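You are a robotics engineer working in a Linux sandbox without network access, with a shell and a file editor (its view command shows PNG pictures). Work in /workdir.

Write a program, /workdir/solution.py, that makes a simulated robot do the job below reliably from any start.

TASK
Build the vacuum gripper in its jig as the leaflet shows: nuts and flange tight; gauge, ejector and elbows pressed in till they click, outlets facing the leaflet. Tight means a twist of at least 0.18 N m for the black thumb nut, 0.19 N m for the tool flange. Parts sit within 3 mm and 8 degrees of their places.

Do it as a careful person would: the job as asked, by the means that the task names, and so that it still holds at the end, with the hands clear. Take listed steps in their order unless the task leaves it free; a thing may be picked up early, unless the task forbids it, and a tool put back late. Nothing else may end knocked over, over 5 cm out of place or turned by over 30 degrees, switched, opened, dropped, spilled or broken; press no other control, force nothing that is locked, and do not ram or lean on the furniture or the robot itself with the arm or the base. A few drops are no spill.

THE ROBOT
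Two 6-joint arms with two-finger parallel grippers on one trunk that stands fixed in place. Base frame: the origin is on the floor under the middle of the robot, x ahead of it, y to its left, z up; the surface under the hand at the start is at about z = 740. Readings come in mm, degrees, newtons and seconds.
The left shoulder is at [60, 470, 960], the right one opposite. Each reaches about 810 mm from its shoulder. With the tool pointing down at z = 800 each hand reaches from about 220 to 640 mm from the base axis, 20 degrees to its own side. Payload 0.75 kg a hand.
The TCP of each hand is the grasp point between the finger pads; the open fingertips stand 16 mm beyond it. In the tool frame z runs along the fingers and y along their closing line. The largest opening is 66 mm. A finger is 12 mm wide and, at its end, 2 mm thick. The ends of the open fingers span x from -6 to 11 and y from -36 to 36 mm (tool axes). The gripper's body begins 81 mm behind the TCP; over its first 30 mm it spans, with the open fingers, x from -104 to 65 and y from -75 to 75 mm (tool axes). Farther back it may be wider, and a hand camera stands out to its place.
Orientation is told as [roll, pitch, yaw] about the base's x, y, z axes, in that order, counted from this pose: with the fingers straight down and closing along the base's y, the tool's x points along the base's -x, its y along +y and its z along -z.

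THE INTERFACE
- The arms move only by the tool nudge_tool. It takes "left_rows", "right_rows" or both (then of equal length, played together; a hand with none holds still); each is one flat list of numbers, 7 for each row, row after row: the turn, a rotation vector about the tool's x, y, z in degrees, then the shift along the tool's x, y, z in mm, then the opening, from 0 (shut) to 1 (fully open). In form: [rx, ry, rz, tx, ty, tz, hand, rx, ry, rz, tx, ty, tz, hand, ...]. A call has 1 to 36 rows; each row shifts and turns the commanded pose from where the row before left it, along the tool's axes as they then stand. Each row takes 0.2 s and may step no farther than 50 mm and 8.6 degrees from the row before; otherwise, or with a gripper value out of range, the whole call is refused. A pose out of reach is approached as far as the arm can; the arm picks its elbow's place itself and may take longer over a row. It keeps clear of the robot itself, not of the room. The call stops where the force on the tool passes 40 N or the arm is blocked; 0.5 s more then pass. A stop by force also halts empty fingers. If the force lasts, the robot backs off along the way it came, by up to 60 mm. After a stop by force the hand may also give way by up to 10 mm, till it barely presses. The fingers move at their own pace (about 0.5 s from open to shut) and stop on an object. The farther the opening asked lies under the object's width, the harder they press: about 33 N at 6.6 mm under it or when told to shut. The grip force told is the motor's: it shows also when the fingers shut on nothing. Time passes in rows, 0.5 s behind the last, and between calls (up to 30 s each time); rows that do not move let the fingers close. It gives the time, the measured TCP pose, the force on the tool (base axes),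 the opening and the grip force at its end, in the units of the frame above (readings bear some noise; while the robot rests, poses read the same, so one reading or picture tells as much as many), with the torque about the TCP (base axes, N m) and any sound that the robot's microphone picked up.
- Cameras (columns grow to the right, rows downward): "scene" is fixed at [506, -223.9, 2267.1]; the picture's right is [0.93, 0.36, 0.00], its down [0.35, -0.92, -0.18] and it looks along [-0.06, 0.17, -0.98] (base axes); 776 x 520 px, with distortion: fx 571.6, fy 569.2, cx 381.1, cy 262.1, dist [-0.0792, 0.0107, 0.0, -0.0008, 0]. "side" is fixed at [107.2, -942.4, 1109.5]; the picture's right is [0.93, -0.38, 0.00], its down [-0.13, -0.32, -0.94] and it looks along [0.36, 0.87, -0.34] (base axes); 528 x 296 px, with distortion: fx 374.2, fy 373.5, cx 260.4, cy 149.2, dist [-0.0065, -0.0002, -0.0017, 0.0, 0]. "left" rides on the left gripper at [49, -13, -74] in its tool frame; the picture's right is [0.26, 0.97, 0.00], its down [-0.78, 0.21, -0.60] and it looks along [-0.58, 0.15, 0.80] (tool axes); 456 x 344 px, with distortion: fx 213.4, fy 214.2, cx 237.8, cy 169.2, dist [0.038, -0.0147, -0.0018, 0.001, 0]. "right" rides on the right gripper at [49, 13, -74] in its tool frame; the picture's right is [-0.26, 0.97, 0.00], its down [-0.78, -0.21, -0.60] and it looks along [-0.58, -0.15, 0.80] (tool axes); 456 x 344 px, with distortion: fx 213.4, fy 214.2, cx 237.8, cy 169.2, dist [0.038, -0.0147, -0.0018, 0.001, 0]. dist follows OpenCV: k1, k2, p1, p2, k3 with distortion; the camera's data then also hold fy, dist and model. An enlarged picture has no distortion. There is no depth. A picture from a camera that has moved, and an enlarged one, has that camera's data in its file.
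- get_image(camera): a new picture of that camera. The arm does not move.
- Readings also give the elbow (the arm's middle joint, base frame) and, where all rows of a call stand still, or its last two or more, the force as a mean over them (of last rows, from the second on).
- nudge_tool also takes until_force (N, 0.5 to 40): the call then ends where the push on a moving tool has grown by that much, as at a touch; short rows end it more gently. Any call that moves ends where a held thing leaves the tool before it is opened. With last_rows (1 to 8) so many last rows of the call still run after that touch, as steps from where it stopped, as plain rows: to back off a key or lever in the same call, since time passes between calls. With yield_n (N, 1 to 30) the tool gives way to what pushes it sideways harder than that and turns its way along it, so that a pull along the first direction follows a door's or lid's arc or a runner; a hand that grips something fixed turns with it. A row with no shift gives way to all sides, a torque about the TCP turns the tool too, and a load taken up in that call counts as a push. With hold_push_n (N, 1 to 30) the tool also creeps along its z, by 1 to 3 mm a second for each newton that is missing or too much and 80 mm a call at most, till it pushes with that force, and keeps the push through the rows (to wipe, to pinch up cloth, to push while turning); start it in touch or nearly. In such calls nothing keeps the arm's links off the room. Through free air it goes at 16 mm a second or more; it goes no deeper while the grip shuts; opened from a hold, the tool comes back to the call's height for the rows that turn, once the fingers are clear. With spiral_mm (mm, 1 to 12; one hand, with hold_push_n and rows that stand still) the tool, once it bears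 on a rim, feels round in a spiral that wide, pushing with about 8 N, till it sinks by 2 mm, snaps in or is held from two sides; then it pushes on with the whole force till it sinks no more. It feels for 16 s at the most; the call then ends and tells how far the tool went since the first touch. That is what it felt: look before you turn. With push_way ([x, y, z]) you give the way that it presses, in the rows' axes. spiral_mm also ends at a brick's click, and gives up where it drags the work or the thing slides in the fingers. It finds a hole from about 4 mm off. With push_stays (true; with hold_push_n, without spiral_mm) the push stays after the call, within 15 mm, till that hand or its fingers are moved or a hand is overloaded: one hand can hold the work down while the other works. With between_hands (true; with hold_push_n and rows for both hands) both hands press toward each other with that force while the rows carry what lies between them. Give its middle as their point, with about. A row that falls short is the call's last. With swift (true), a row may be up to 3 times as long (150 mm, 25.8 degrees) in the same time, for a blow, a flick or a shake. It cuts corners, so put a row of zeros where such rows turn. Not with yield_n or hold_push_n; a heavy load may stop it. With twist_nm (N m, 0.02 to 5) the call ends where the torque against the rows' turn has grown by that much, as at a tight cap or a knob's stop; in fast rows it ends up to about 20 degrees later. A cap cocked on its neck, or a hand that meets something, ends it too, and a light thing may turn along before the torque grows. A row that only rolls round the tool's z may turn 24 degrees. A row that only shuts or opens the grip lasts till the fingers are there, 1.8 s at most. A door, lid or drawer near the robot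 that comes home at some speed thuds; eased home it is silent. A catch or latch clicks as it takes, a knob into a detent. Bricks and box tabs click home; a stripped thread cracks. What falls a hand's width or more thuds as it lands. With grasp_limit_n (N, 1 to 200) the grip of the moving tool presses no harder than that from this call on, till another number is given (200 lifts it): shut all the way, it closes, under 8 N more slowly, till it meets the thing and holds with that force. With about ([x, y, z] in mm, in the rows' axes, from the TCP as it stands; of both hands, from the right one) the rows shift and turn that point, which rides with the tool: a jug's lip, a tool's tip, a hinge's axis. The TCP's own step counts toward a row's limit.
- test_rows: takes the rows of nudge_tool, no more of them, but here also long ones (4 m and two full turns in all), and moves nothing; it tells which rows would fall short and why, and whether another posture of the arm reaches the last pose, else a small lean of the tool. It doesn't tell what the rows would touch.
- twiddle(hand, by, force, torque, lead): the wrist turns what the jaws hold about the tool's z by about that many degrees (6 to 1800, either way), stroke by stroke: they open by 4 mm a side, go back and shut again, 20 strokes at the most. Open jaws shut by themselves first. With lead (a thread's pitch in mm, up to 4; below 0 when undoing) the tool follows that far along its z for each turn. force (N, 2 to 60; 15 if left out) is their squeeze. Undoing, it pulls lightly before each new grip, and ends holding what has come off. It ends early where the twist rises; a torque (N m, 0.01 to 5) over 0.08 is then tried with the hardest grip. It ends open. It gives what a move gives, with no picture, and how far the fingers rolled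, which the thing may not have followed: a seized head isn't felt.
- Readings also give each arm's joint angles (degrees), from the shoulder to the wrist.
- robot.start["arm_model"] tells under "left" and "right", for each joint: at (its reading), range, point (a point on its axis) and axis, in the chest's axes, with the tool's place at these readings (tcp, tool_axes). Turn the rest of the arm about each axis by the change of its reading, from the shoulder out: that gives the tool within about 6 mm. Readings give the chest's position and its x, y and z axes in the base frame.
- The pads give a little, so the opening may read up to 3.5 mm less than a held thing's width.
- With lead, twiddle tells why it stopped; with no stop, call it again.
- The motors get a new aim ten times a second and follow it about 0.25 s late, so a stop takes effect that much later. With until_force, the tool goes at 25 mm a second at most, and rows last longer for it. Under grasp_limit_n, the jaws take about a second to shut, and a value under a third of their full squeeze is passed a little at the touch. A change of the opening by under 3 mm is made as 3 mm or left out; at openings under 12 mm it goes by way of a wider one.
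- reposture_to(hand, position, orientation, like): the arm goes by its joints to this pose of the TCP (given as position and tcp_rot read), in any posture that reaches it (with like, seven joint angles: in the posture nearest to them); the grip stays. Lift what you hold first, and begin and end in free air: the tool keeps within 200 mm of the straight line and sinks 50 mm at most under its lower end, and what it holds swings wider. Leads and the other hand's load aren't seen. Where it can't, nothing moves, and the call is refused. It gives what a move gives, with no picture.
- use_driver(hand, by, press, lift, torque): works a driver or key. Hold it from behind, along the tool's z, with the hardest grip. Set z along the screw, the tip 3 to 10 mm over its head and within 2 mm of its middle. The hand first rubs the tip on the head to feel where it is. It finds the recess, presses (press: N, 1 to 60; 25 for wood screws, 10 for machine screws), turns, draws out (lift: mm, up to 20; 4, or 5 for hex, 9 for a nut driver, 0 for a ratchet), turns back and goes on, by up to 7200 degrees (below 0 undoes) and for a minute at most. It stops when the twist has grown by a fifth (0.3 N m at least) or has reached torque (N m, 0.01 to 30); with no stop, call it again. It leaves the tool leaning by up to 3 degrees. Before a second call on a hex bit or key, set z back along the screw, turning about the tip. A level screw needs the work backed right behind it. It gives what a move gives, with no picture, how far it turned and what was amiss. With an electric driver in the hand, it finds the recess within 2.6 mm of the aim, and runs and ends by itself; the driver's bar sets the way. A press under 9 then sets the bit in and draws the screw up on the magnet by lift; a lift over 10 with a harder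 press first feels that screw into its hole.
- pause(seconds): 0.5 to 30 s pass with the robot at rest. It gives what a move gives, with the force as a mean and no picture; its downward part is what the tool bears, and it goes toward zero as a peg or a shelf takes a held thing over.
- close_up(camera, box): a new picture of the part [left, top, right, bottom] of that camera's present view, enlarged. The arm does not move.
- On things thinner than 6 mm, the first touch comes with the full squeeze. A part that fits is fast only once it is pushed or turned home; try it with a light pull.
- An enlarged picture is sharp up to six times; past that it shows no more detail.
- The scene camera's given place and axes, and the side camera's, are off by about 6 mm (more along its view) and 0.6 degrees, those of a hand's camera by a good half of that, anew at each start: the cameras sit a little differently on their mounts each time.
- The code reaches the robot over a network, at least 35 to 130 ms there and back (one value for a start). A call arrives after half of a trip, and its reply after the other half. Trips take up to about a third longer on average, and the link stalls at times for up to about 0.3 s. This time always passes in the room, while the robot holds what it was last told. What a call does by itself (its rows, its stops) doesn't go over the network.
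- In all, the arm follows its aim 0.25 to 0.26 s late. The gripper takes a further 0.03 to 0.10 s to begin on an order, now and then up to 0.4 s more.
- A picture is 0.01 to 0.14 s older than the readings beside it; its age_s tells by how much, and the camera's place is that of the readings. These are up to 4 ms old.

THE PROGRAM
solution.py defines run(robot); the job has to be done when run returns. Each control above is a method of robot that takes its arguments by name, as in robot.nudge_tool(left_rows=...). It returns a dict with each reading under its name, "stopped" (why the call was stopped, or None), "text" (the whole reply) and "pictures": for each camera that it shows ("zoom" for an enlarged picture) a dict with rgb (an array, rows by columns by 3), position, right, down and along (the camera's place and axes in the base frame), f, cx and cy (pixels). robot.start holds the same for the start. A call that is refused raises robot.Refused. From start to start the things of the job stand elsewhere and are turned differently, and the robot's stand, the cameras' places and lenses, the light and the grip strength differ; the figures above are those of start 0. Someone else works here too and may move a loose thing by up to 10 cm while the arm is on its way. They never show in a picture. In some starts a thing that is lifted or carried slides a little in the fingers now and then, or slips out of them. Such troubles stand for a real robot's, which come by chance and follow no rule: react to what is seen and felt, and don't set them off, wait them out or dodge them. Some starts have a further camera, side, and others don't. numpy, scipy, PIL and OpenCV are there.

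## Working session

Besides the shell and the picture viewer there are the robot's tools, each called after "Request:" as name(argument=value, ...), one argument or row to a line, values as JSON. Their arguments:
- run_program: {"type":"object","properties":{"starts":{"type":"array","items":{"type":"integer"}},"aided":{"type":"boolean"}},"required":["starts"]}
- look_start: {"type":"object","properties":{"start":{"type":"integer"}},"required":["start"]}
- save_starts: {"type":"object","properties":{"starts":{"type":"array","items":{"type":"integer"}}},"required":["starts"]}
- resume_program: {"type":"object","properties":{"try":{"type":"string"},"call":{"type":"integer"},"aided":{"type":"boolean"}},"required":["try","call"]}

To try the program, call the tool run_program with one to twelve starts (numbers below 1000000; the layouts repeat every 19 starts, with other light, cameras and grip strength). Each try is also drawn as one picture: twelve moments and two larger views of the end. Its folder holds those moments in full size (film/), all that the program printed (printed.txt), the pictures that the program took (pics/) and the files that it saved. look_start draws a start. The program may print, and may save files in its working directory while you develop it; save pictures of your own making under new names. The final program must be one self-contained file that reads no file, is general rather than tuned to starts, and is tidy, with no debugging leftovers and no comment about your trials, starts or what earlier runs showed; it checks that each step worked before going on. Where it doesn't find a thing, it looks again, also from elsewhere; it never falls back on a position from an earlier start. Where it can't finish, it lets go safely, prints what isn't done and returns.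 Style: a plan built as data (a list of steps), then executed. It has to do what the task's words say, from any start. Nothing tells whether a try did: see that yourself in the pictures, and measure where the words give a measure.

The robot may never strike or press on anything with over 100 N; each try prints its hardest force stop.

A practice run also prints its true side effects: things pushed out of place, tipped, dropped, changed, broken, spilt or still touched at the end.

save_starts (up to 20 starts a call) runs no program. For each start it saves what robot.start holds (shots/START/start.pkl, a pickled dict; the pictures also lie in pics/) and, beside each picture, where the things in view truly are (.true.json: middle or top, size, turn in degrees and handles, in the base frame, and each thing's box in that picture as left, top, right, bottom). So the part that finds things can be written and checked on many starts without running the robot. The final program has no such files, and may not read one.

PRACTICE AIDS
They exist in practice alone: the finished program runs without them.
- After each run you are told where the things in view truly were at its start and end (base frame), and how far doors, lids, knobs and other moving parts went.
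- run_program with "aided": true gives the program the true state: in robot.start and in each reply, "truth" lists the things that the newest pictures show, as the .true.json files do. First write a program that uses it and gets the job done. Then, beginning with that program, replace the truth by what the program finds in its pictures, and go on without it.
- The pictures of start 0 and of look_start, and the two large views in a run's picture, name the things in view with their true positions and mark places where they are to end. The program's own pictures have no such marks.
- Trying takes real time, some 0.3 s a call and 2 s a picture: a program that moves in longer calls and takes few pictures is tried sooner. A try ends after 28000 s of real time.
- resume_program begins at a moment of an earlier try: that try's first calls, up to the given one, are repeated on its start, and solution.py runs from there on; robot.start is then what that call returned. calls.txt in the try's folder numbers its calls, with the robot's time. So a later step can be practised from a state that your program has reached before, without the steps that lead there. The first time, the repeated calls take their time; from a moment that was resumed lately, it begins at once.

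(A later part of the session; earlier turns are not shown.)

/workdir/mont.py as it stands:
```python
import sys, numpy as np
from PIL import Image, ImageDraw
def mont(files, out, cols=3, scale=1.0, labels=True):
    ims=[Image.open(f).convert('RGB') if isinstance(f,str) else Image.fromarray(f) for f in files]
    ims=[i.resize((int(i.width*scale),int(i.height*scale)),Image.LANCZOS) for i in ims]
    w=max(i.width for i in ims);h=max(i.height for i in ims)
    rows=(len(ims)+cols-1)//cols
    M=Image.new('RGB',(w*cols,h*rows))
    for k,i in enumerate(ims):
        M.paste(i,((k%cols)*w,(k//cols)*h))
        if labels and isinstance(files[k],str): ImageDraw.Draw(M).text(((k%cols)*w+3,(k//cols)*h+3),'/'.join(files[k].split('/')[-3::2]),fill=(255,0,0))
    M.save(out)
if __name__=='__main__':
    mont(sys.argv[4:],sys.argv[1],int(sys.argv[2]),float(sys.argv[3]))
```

View /tmp/m.png

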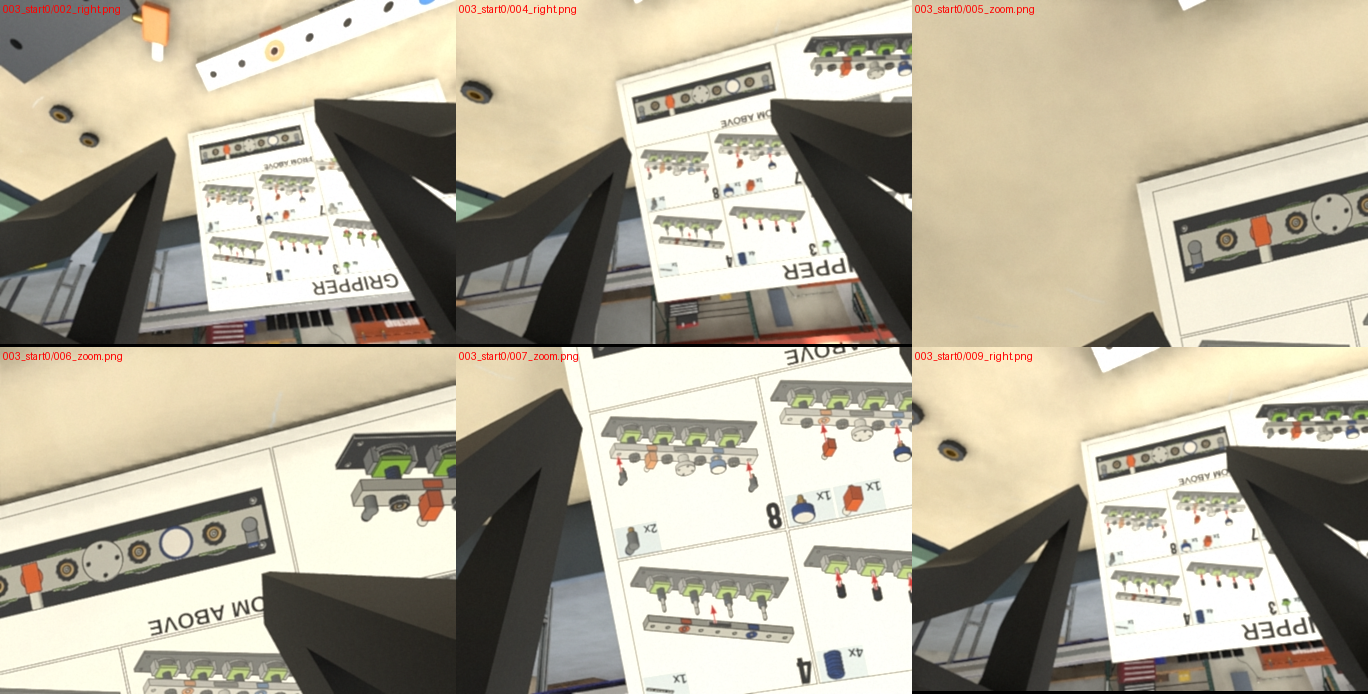

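```bash
cd /workdir; ls shots/1/pics; python3 - <<'EOF'
import pickle, numpy as np
from mont import mont
for s in range(19):
    d=pickle.load(open(f'shots/{s}/start.pkl','rb'))
    p=d['pictures']
    c=p['scene']
    print(s,list(p),d['left_position'],d['right_position'],np.round(c['position']),np.round(c['along'],2),c['f'],c['rgb'].shape, d['chest position'], d['arm_model']['left']['point'][1])
mont([f'shots/{s}/pics/000_scene.png' for s in range(1,7)],'/tmp/m.png',2,1)
mont([f'shots/{s}/pics/000_scene.png' for s in range(7,13)],'/tmp/m2.png',2,1)
mont([f'shots/{s}/pics/000_scene.png' for s in range(13,19)],'/tmp/m3.png',2,1)
print(p['scene'].keys())
EOF
```

```text
000_left.json
000_left.png
000_left.true.json
000_right.json
000_right.png
000_right.true.json
000_scene.json
000_scene.png
000_scene.true.json
000_side.json
000_side.png
000_side.true.json
0 ['scene', 'right', 'left', 'side'] [308.5, 173.8, 1086.0] [345.3, -64.3, 958.1] [ 506. -224. 2267.] [-0.06  0.17 -0.98] 571.6 (520, 776, 3) [0.0, 0.1, 960.0] [60.0, 470.0, 0.0]
1 ['scene', 'right', 'left', 'side'] [280.5, 70.3, 1053.4] [324.2, -264.5, 1063.1] [  88. -125. 1901.] [ 0.2   0.05 -0.98] 506.5 (520, 776, 3) [0.0, 0.0, 960.0] [60.0, 470.0, 0.0]
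2 ['scene', 'right', 'left', 'side'] [278.0, 80.2, 1084.3] [328.4, -128.4, 1007.9] [ 544.   22. 1957.] [-0.1   0.02 -0.99] 531.4 (520, 776, 3) [-0.0, 0.0, 959.9] [60.0, 470.0, 0.0]
3 ['scene', 'right', 'left', 'side'] [347.0, 233.4, 1008.5] [271.5, -97.5, 1071.3] [ 821.   18. 2225.] [-0.3   0.01 -0.96] 654.9 (520, 776, 3) [0.1, 0.1, 960.1] [60.0, 470.0, 0.0]
4 ['scene', 'right', 'left', 'side'] [376.3, 255.9, 1037.1] [280.9, -66.6, 1050.9] [  32.  416. 2193.] [ 0.19 -0.24 -0.95] 634.8 (520, 776, 3) [-0.0, 0.1, 960.0] [60.0, 470.0, 0.0]
5 ['scene', 'right', 'left', 'side'] [359.8, 350.2, 1086.7] [350.5, -24.5, 988.8] [ 127.  -25. 1930.] [ 0.1   0.01 -0.99] 501.3 (520, 776, 3) [-0.0, 0.0, 960.1] [60.0, 470.0, 0.0]
6 ['scene', 'right', 'left', 'side'] [387.9, 151.5, 959.4] [375.4, -181.1, 994.0] [ 181.   44. 1902.] [ 0.26 -0.1  -0.96] 626.4 (520, 776, 3) [0.1, 0.1, 960.0] [60.0, 470.0, 0.0]
7 ['scene', 'right', 'left', 'side'] [303.3, 182.6, 1085.2] [335.3, -109.6, 1003.3] [ 190.  179. 1915.] [ 0.28 -0.1  -0.96] 632.3 (520, 776, 3) [0.1, -0.0, 960.0] [60.0, 470.0, 0.0]
8 ['scene', 'right', 'left', 'side'] [347.0, 233.0, 1060.2] [344.7, -69.7, 958.8] [  24.  156. 1949.] [ 0.29 -0.02 -0.96] 609.5 (520, 776, 3) [-0.1, 0.0, 959.9] [60.0, 470.0, 0.0]
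9 ['scene', 'right', 'left', 'side'] [337.7, 102.6, 1010.1] [306.0, -177.1, 1085.9] [ -82.  205. 2179.] [ 0.4  -0.1  -0.91] 654.9 (520, 776, 3) [-0.0, 0.2, 960.1] [60.0, 470.0, 0.0]
10 ['scene', 'right', 'left', 'side'] [321.8, 146.7, 1006.7] [379.4, -173.1, 986.8] [ 223.  -78. 1964.] [ 0.08 -0.01 -1.  ] 553.7 (520, 776, 3) [-0.0, 0.0, 960.1] [60.0, 470.0, 0.0]
11 ['scene', 'right', 'left', 'side'] [332.2, 120.9, 1022.6] [263.7, -119.3, 1067.3] [ 398.   95. 1959.] [-0.   -0.08 -1.  ] 462.1 (520, 776, 3) [0.0, 0.1, 960.0] [60.0, 470.0, 0.0]
12 ['scene', 'right', 'left', 'side'] [321.6, 148.3, 1030.0] [323.3, -139.3, 1054.8] [  66.  108. 1944.] [ 0.28 -0.06 -0.96] 589.9 (520, 776, 3) [0.1, -0.0, 960.1] [60.0, 470.0, 0.0]
13 ['scene', 'right', 'left', 'side'] [363.5, 205.8, 1022.8] [328.5, -130.4, 1046.0] [ 623. -101. 1900.] [-0.11  0.09 -0.99] 463.6 (520, 776, 3) [-0.2, 0.1, 959.9] [60.0, 470.0, 0.0]
14 ['scene', 'right', 'left', 'side'] [325.4, 138.8, 1039.1] [317.3, -155.2, 1047.7] [-104.  180. 2209.] [ 0.32 -0.09 -0.94] 654.9 (520, 776, 3) [-0.0, -0.1, 960.0] [60.0, 470.0, 0.0]
15 ['scene', 'right', 'left', 'side'] [379.9, 173.7, 994.9] [336.2, -106.0, 1044.1] [ 596.   15. 1946.] [-0.14  0.04 -0.99] 512.4 (520, 776, 3) [-0.1, -0.1, 959.9] [60.0, 470.0, 0.0]
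16 ['scene', 'right', 'left', 'side'] [340.1, 243.3, 1072.0] [282.8, -55.1, 1039.1] [ -13.  -48. 2227.] [ 0.27  0.03 -0.96] 654.9 (520, 776, 3) [0.1, 0.0, 960.0] [60.0, 470.0, 0.0]
17 ['scene', 'right', 'left', 'side'] [282.2, 62.6, 1045.9] [396.1, -256.7, 1004.5] [   9. -316. 2214.] [ 0.2   0.21 -0.96] 654.9 (520, 776, 3) [0.0, 0.1, 959.8] [60.0, 470.0, 0.0]
18 ['scene', 'right', 'left', 'side'] [326.2, 138.2, 1027.2] [306.2, -177.0, 1087.7] [  38.  248. 2255.] [ 0.26 -0.19 -0.95] 654.9 (520, 776, 3) [0.1, -0.1, 959.8] [60.0, 470.0, 0.0]
dict_keys(['position', 'right', 'down', 'along', 'f', 'cx', 'cy', 'fy', 'dist', 'model', 'age_s', 'rgb'])
```

View /tmp/m.png

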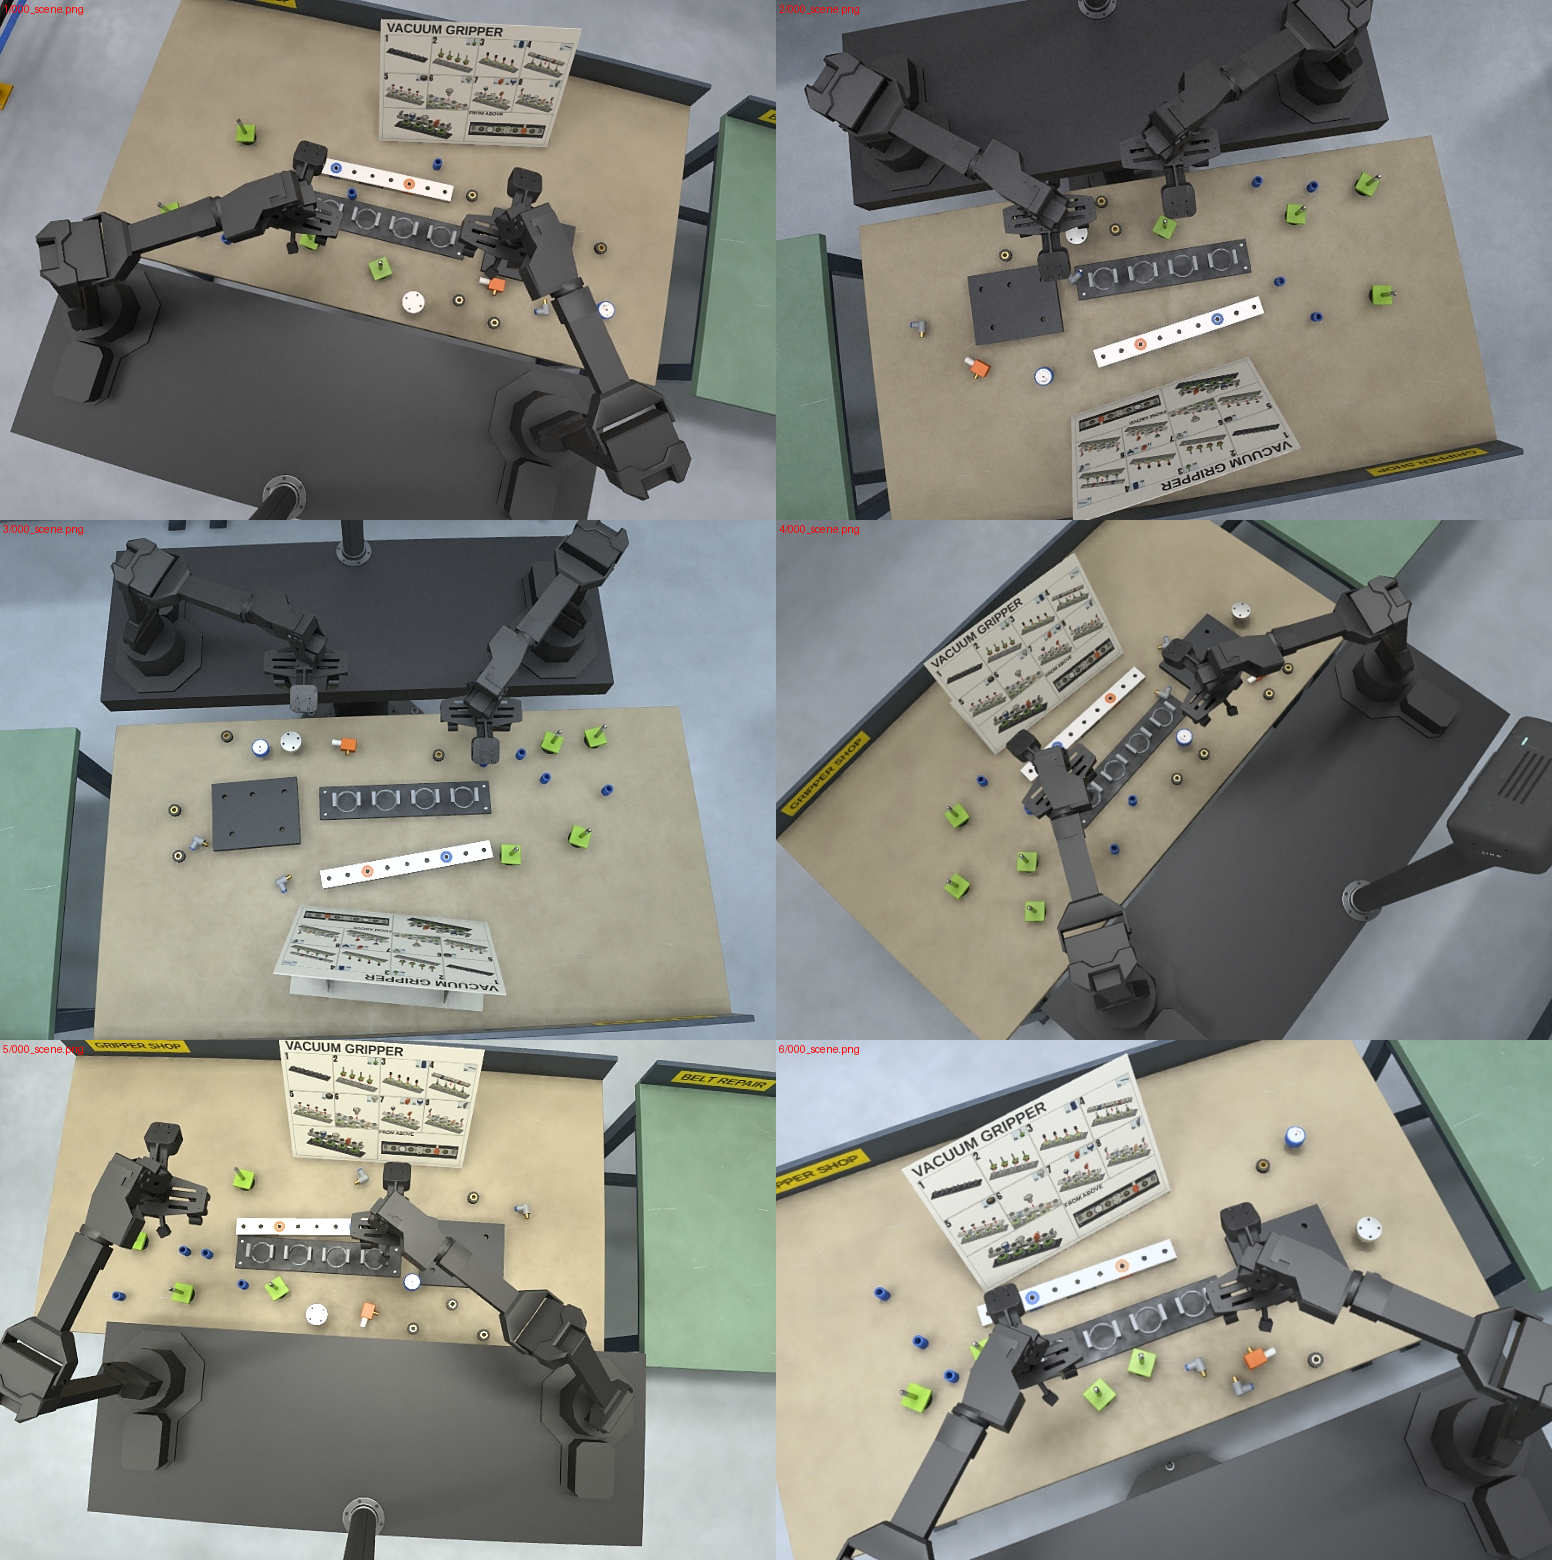

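View /tmp/m2.png

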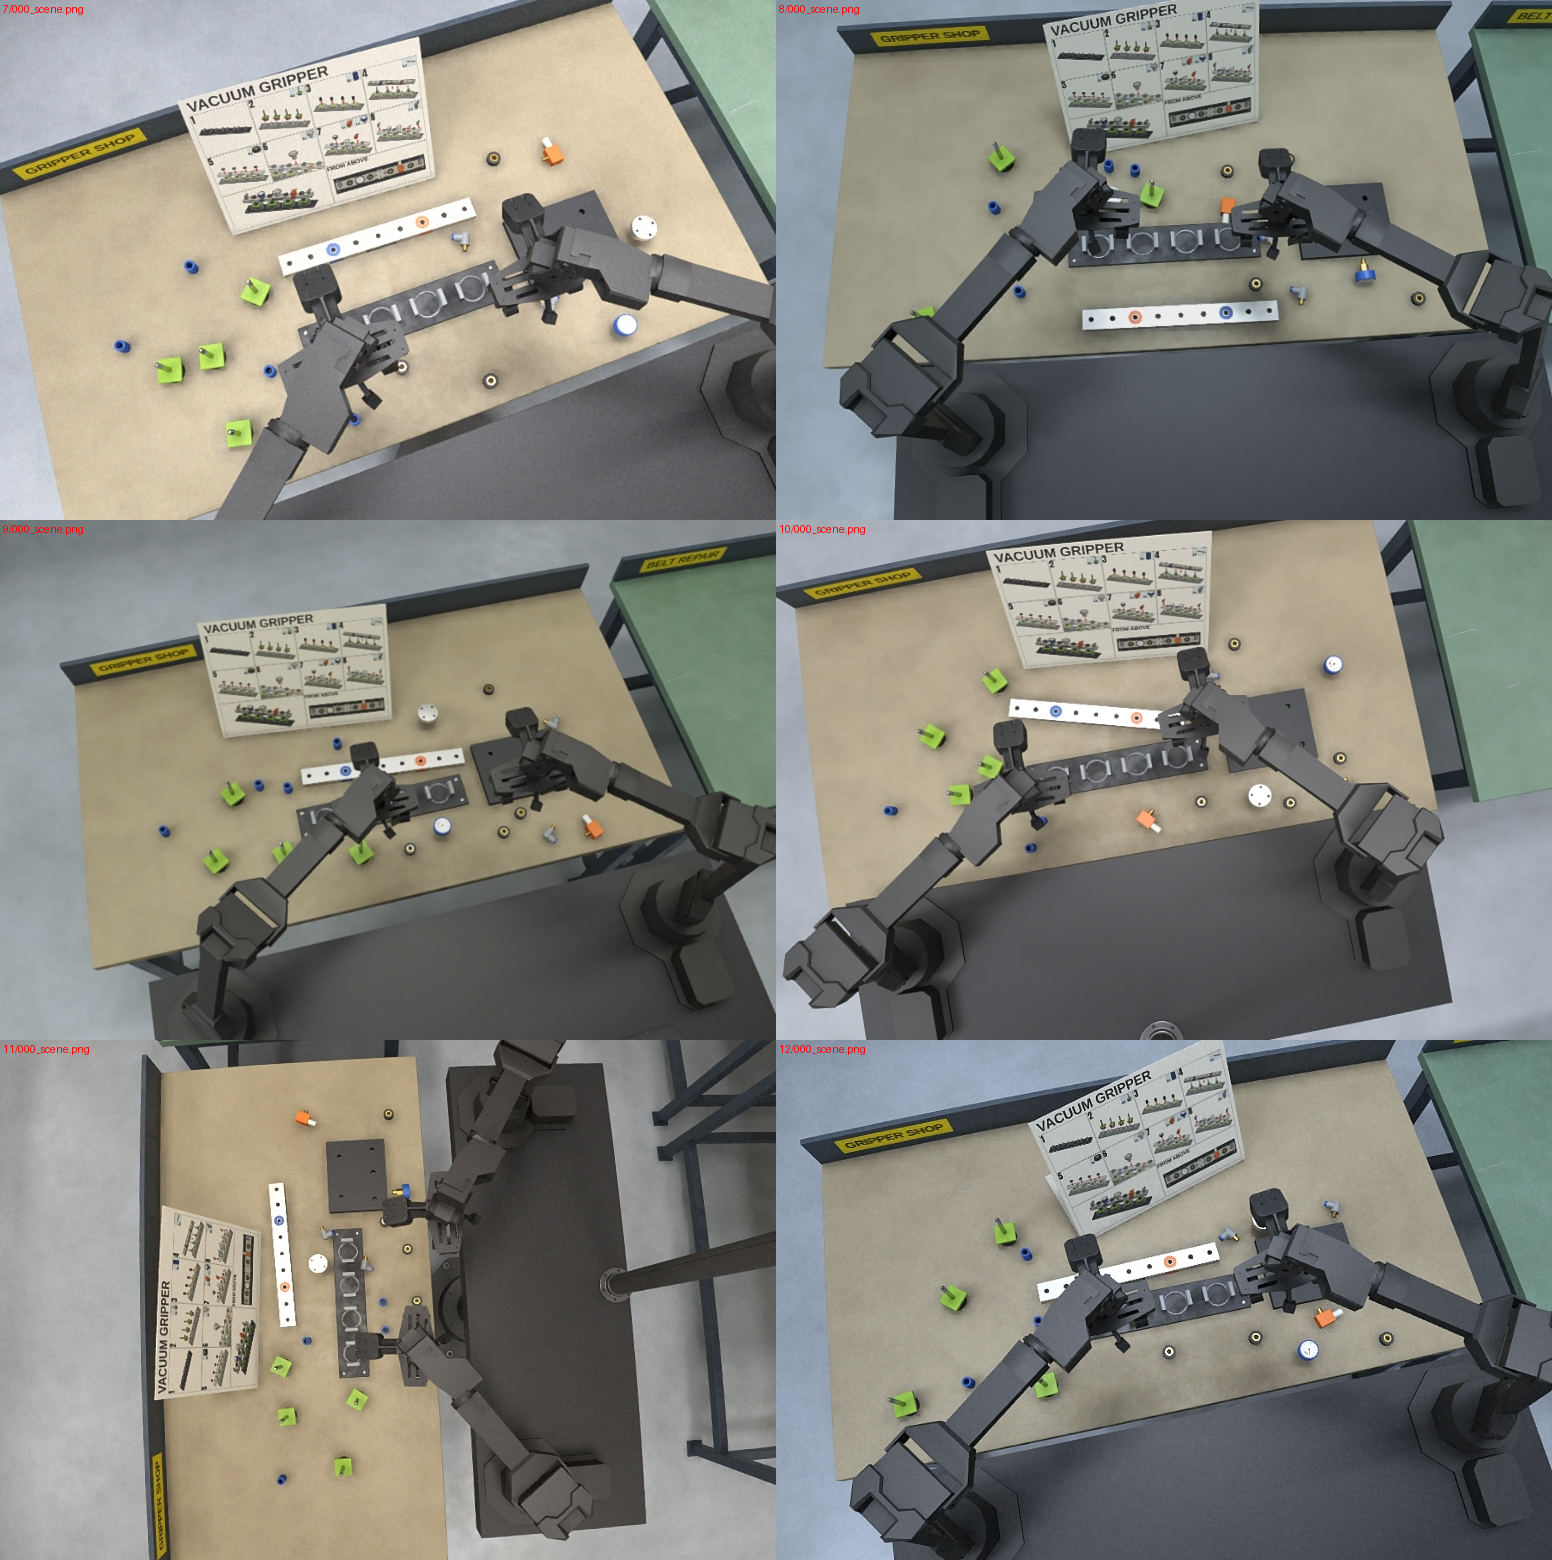

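View /tmp/m3.png

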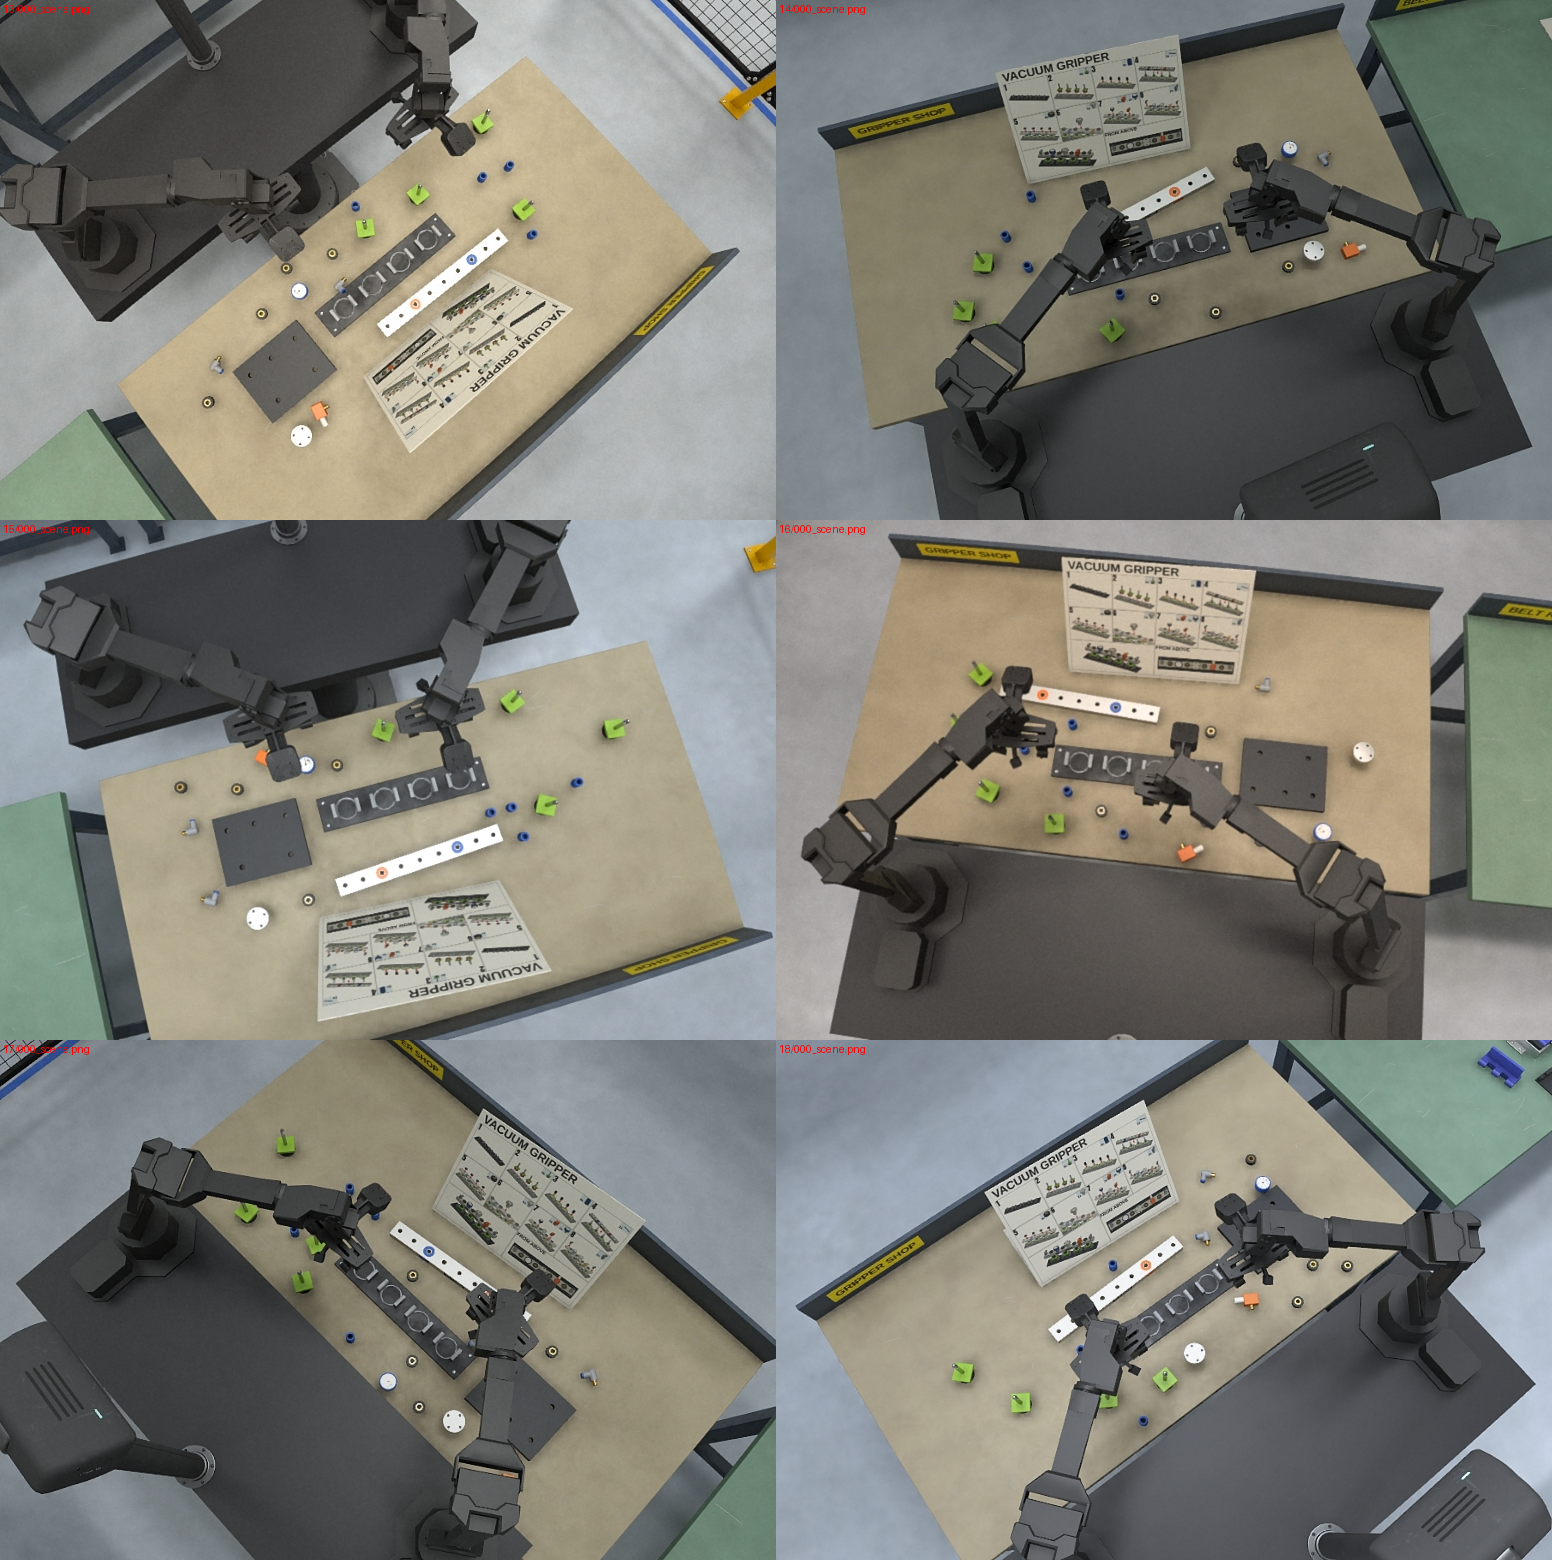

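```bash
cd /workdir; python3 - <<'EOF'
import json,glob,collections
A=collections.defaultdict(list)
for s in range(19):
    T={}
    for f in glob.glob(f'shots/{s}/pics/*.true.json'):
        for t in json.load(open(f))['things']:
            T[(t['name'],tuple(t['centre']))]=t
    for t in T.values(): A[t['name']].append((s,t))
import numpy as np
for n,l in A.items():
    c=np.array([t['centre'] for s,t in l])
    print(n,len(l),c.min(0),c.max(0),set((tuple(t['size']),t['tilt']) for s,t in l))
    if len(l)<45:
        print('   ',[(s,int(t['centre'][0]),int(t['centre'][1]),int(t['yaw'])) for s,t in l])
EOF
```

```text
suction plunger 76 [242. -67. 788.] [691. 628. 788.] {((44.0, 44.0, 97.0), 0)}
blue spring 76 [ 227. -137.  756.] [699. 625. 756.] {((21.0, 21.0, 32.0), 0)}
vacuum bar 19 [ 264. -139.  750.] [646. 209. 750.] {((390.0, 40.0, 20.0), 0)}
    [(0, 542, 51, -87), (1, 526, 7, -89), (2, 566, 63, -81), (3, 574, 96, -82), (4, 558, 50, -94), (5, 440, 157, 93), (6, 586, 55, -90), (7, 578, 46, -92), (8, 264, 77, 89), (9, 567, 25, -95), (10, 494, 25, -105), (11, 646, -139, 93), (12, 507, 87, -88), (13, 629, 95, -92), (14, 540, 25, -76), (15, 628, 96, -86), (16, 571, 209, 86), (17, 523, -82, -83), (18, 546, -1, -88)]
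black thumb nut 76 [ 203. -565.  747.] [720. 185. 747.] {((28.0, 28.0, 14.0), 0)}
tool flange 19 [ 225. -503.  766.] [690. 207. 766.] {((50.0, 50.0, 52.0), 0)}
    [(0, 323, 95, 61), (1, 248, -158, 74), (2, 313, -128, -48), (3, 279, -162, 110), (4, 446, -436, -152), (5, 225, 137, 38), (6, 480, -503, 159), (7, 411, -436, -84), (8, 512, 207, 83), (9, 668, -111, -138), (10, 253, -294, 165), (11, 547, -102, 61), (12, 553, -217, 85), (13, 690, -401, -137), (14, 314, -327, 170), (15, 659, -283, 15), (16, 509, -471, 155), (17, 254, -315, 0), (18, 294, -42, 163)]
vacuum gauge 19 [ 215. -587.  760.] [719. -66. 763.] {((40.0, 40.0, 46.0), 0), ((40.0, 40.0, 46.0), 92)}
    [(0, 261, -397, 18), (1, 338, -587, 130), (2, 615, -246, 92), (3, 289, -234, 91), (4, 339, -69, -180), (5, 315, -77, -79), (6, 719, -457, 3), (7, 252, -321, 42), (8, 335, -308, 90), (9, 379, -66, 155), (10, 511, -513, 161), (11, 320, -291, -94), (12, 259, -232, -144), (13, 420, -192, -29), (14, 589, -370, 34), (15, 351, -99, -138), (16, 311, -387, 155), (17, 215, -150, -6), (18, 544, -462, -1)]
vacuum ejector 19 [ 232. -521.  750.] [685.  18. 753.] {((20.0, 58.0, 40.0), 90)}
    [(0, 485, -184, -41), (1, 334, -326, -54), (2, 575, -405, 77), (3, 283, -40, 107), (4, 317, -331, 51), (5, 232, 18, 23), (6, 336, -215, 132), (7, 634, -344, -139), (8, 479, -43, 168), (9, 305, -406, -153), (10, 242, -56, 77), (11, 565, -521, -4), (12, 330, -303, 112), (13, 685, -337, 126), (14, 306, -435, 144), (15, 308, -182, -95), (16, 243, -93, 164), (17, 238, -502, 58), (18, 325, -230, -115)]
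```

```bash
mkdir -p /workdir/dev; cd /workdir; cat > dev/lib0.py <<'EOF'
import numpy as np, cv2, pickle, time
from scipy.spatial.transform import Rotation as Rot
R0=np.diag([-1.,1,-1])
def rot(rpy): return Rot.from_euler('xyz',rpy,degrees=True).as_matrix()@R0
def rpy_of(R): return Rot.from_matrix(R@R0).as_euler('xyz',degrees=True)
class Cam:
    def __init__(s,d):
        s.d=d;s.rgb=d.get('rgb');s.p=np.array(d['position'],float)
        R=np.array([d['right'],d['down'],d['along']],float).T
        U,_,V=np.linalg.svd(R);s.R=U@V
        s.K=np.array([[d['f'],0,d['cx']],[0,d.get('fy',d['f']),d['cy']],[0,0,1.]])
        s.dist=np.array(d.get('dist',[0]*5),float)
    def proj(s,P):
        P=np.atleast_2d(np.asarray(P,float));Q=(P-s.p)@s.R
        return cv2.projectPoints(Q,np.zeros(3),np.zeros(3),s.K,s.dist)[0][:,0]
    def ray(s,uv):
        n=cv2.undistortPoints(np.asarray(uv,float).reshape(-1,1,2),s.K,s.dist)[:,0]
        return np.c_[n,np.ones(len(n))]@s.R.T
    def plane(s,uv,z):
        d=s.ray(uv);return s.p+d*((z-s.p[2])/d[:,2])[:,None]
LOG=[]
class Arm:
    def __init__(s,robot,h):
        s.r=robot;s.h=h;s.last=robot.start
        s.p=np.array(s.last[h+'_position']);s.R=rot(s.last[h+'_tcp_rot']);s.g=1
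    def rows(s,p,R,step=30):
        rv=Rot.from_matrix(s.R.T@R).as_rotvec()
        n=max(1,int(np.ceil(max(np.linalg.norm(p-s.p)/step,np.degrees(np.linalg.norm(rv))/8))))
        rows=[];Rc=s.R.copy();d=(p-s.p)/n
        for i in range(n):
            rows+=list(np.degrees(rv/n))+list(Rc.T@d)+[s.g]
            Rc=Rc@Rot.from_rotvec(rv/n).as_matrix()
        return [float(x) for x in rows]
    def go(s,p,rpy,g=None,step=30,quiet=False,**kw):
        p=np.array(p,float);R=rot(rpy) if np.ndim(rpy)==1 else rpy
        if g is not None:s.g=g
        r=s.r.nudge_tool(**{s.h+'_rows':s.rows(p,R,step)},**kw)
        s.p=p;s.R=R;s.last=r
        extra=[l for l in r['text'].split('\n') if not l.startswith(('left','right','chest','t:'))]
        if not quiet: print(s.h,'cmd',np.round(p,1),np.round(rpy_of(R),1),'err',np.round(np.array(r[s.h+'_position'])-p,1),np.round(np.array(r[s.h+'_tcp_rot'])-rpy_of(R),1),'F',r[s.h+'_force'],r[s.h+'_moment'],'w',r[s.h+'_width'],r['stopped'],extra)
        LOG.append(('go',s.h,p,R,{k:v for k,v in r.items() if k!='pictures'}))
        if np.linalg.norm(np.array(r[s.h+'_position'])-p)>15:
            s.p=np.array(r[s.h+'_position']);s.R=rot(r[s.h+'_tcp_rot']);print('  rebased')
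        return r
    def pic(s):
        r=s.r.get_image(camera=s.h);d=r['pictures'][s.h]
        LOG.append(('pic',s.h,d,{k:v for k,v in s.last.items() if k!='pictures'}))
        return Cam(d)
def zoom(robot,name,cam,P,mag):
    h,w=cam.rgb.shape[:2];u,v=cam.proj(P)[0];a,b=w/mag/2,h/mag/2
    u=np.clip(u,a,w-a);v=np.clip(v,b,h-b)
    r=robot.close_up(camera=name,box=[float(u-a),float(v-b),float(u+a),float(v+b)])
    LOG.append(('zoom',name,r['pictures']['zoom']))
    return Cam(r['pictures']['zoom'])
def save(): pickle.dump(LOG,open('log.pkl','wb'))
EOF
cat > solution.py <<'EOF'
import sys; sys.path.insert(0,'/workdir/dev')
from lib0 import *
def run(robot):
    t0=time.time()
    L=Arm(robot,'left');R=Arm(robot,'right')
    L.go([300,450,1020],[0,0,0]);R.go([300,-500,1020],[0,0,0])
    sc=Cam(robot.get_image(camera='scene')['pictures']['scene'])
    sd=Cam(robot.start['pictures']['side'])
    for P in ([420,130,750],[420,-40,750],[400,-280,750],[261,-397,760],[485,-184,750],[320,140,760],[542,140,750],[542,-50,750]):
        zoom(robot,'scene',sc,P,6)
    for P in ([420,130,750],[420,-40,750],[400,-280,750],[261,-397,760],[485,-184,750],[320,140,760],[180,-500,750]):
        zoom(robot,'side',sd,P,6)
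    R.go([520,-130,980],[0,-20,0]);c=R.pic()
    for y in (60,-30,-120,-200):
        for x,z in ((700,770),(750,830),(790,880)):
            zoom(robot,'right',c,[x,y,z],3.5)
    save();print(time.time()-t0)
EOF
```

```text
(no output)
```

Request:
run_program(
  starts=[0],
)

```text
start 0: the program ran to its end; ended at 12 s after 32 calls; force stops 0; side effects: none; picture: runs/004_start0/film.png
truly, at the start (base frame, mm): suction plunger middle [691.0, 283.0, 788.0], turned -151.0 degrees; blue spring middle [530.0, 293.0, 756.0], turned -170.0 degrees; suction plunger middle [437.0, 322.0, 788.0], turned 93.0 degrees; blue spring middle [430.0, 544.0, 756.0], turned 105.0 degrees; suction plunger middle [317.0, 191.0, 788.0], turned 164.0 degrees; blue spring middle [313.0, 358.0, 756.0], turned 104.0 degrees; suction plunger middle [258.0, 477.0, 788.0], turned -143.0 degrees; blue spring middle [539.0, 496.0, 756.0], turned -169.0 degrees; vacuum bar middle [542.0, 51.0, 750.0], turned -87.0 degrees; black thumb nut middle [603.0, -385.0, 747.0], turned -18.0 degrees; black thumb nut middle [546.0, -385.0, 747.0], turned -170.0 degrees; black thumb nut middle [238.0, -98.0, 747.0], turned -14.0 degrees; black thumb nut middle [329.0, -146.0, 747.0], turned 163.0 degrees; tool flange middle [323.0, 95.0, 766.0], turned 61.0 degrees; vacuum gauge middle [261.0, -397.0, 763.0], turned 18.0 degrees; vacuum ejector middle [485.0, -184.0, 750.0], turned -41.0 degrees
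truly, at the end (base frame, mm): suction plunger middle [691.0, 283.0, 788.0], turned -151.0 degrees; blue spring middle [530.0, 293.0, 756.0], turned -170.0 degrees; suction plunger middle [437.0, 322.0, 788.0], turned 93.0 degrees; blue spring middle [430.0, 544.0, 756.0], turned 105.0 degrees; suction plunger middle [317.0, 191.0, 788.0], turned 164.0 degrees; blue spring middle [313.0, 358.0, 756.0], turned 104.0 degrees; suction plunger middle [258.0, 477.0, 788.0], turned -143.0 degrees; blue spring middle [539.0, 496.0, 756.0], turned -169.0 degrees; vacuum bar middle [542.0, 51.0, 750.0], turned -87.0 degrees; black thumb nut middle [603.0, -385.0, 747.0], turned -18.0 degrees; black thumb nut middle [546.0, -385.0, 747.0], turned -170.0 degrees; black thumb nut middle [238.0, -98.0, 747.0], turned -14.0 degrees; black thumb nut middle [329.0, -146.0, 747.0], turned 163.0 degrees; tool flange middle [323.0, 95.0, 766.0], turned 61.0 degrees; vacuum gauge middle [261.0, -397.0, 763.0], turned 18.0 degrees; vacuum ejector middle [485.0, -184.0, 750.0], turned -41.0 degrees
left cmd [ 300.  450. 1020.] [0. 0. 0.] err [ 1.1 -4.5 -1. ] [-0.5  0.2  0.3] F [5.3, -1.0, 1.9] [0.09, 0.11, 0.05] w 66.0 None []
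right cmd [ 300. -500. 1020.] [0. 0. 0.] err [-1.6 -0.3 -5.1] [ 1.   0.1 -0.2] F [5.2, -0.8, 0.3] [-0.04, -0.1, -0.1] w 66.0 None []
right cmd [ 520. -130.  980.] [  0. -20.   0.] err [-2.8 -3.1  1.5] [ 0.2  0.6 -0.1] F [-10.2, -9.0, -3.3] [0.04, 0.03, 0.08] w 66.0 None []
21.222724199295044
```

```bash
cd /workdir; d=runs/004_start0/pics; python3 mont.py /tmp/m.png 2 1 $d/00{4,5,6,7,8,9}_zoom.png;  python3 mont.py /tmp/m2.png 3 1 $d/01{2,3,4,5,6,7,8}_zoom.png; python3 mont.py /tmp/m3.png 3 1 $d/02{1,2,3,4,5,6,7,8,9}_zoom.png $d/03{0,1,2}_zoom.png; python3 -c "
from PIL import Image
Image.open('/tmp/m3.png').rotate(180).save('/tmp/m3.png')"
```

```text
Traceback (most recent call last):
  File "/workdir/mont.py", line 14, in <module>
    mont(sys.argv[4:],sys.argv[1],int(sys.argv[2]),float(sys.argv[3]))
    ~~~~^^^^^^^^^^^^^^^^^^^^^^^^^^^^^^^^^^^^^^^^^^^^^^^^^^^^^^^^^^^^^^
  File "/workdir/mont.py", line 4, in mont
    ims=[Image.open(f).convert('RGB') if isinstance(f,str) else Image.fromarray(f) for f in files]
         ~~~~~~~~~~^^^
FileNotFoundError: [Errno 2] No such file or directory: 'runs/004_start0/pics/004_zoom.png'
Traceback (most recent call last):
  File "/workdir/mont.py", line 14, in <module>
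    mont(sys.argv[4:],sys.argv[1],int(sys.argv[2]),float(sys.argv[3]))
    ~~~~^^^^^^^^^^^^^^^^^^^^^^^^^^^^^^^^^^^^^^^^^^^^^^^^^^^^^^^^^^^^^^
  File "/workdir/mont.py", line 4, in mont
    ims=[Image.open(f).convert('RGB') if isinstance(f,str) else Image.fromarray(f) for f in files]
         ~~~~~~~~~~^^^
FileNotFoundError: [Errno 2] No such file or directory: 'runs/004_start0/pics/021_zoom.png'
```

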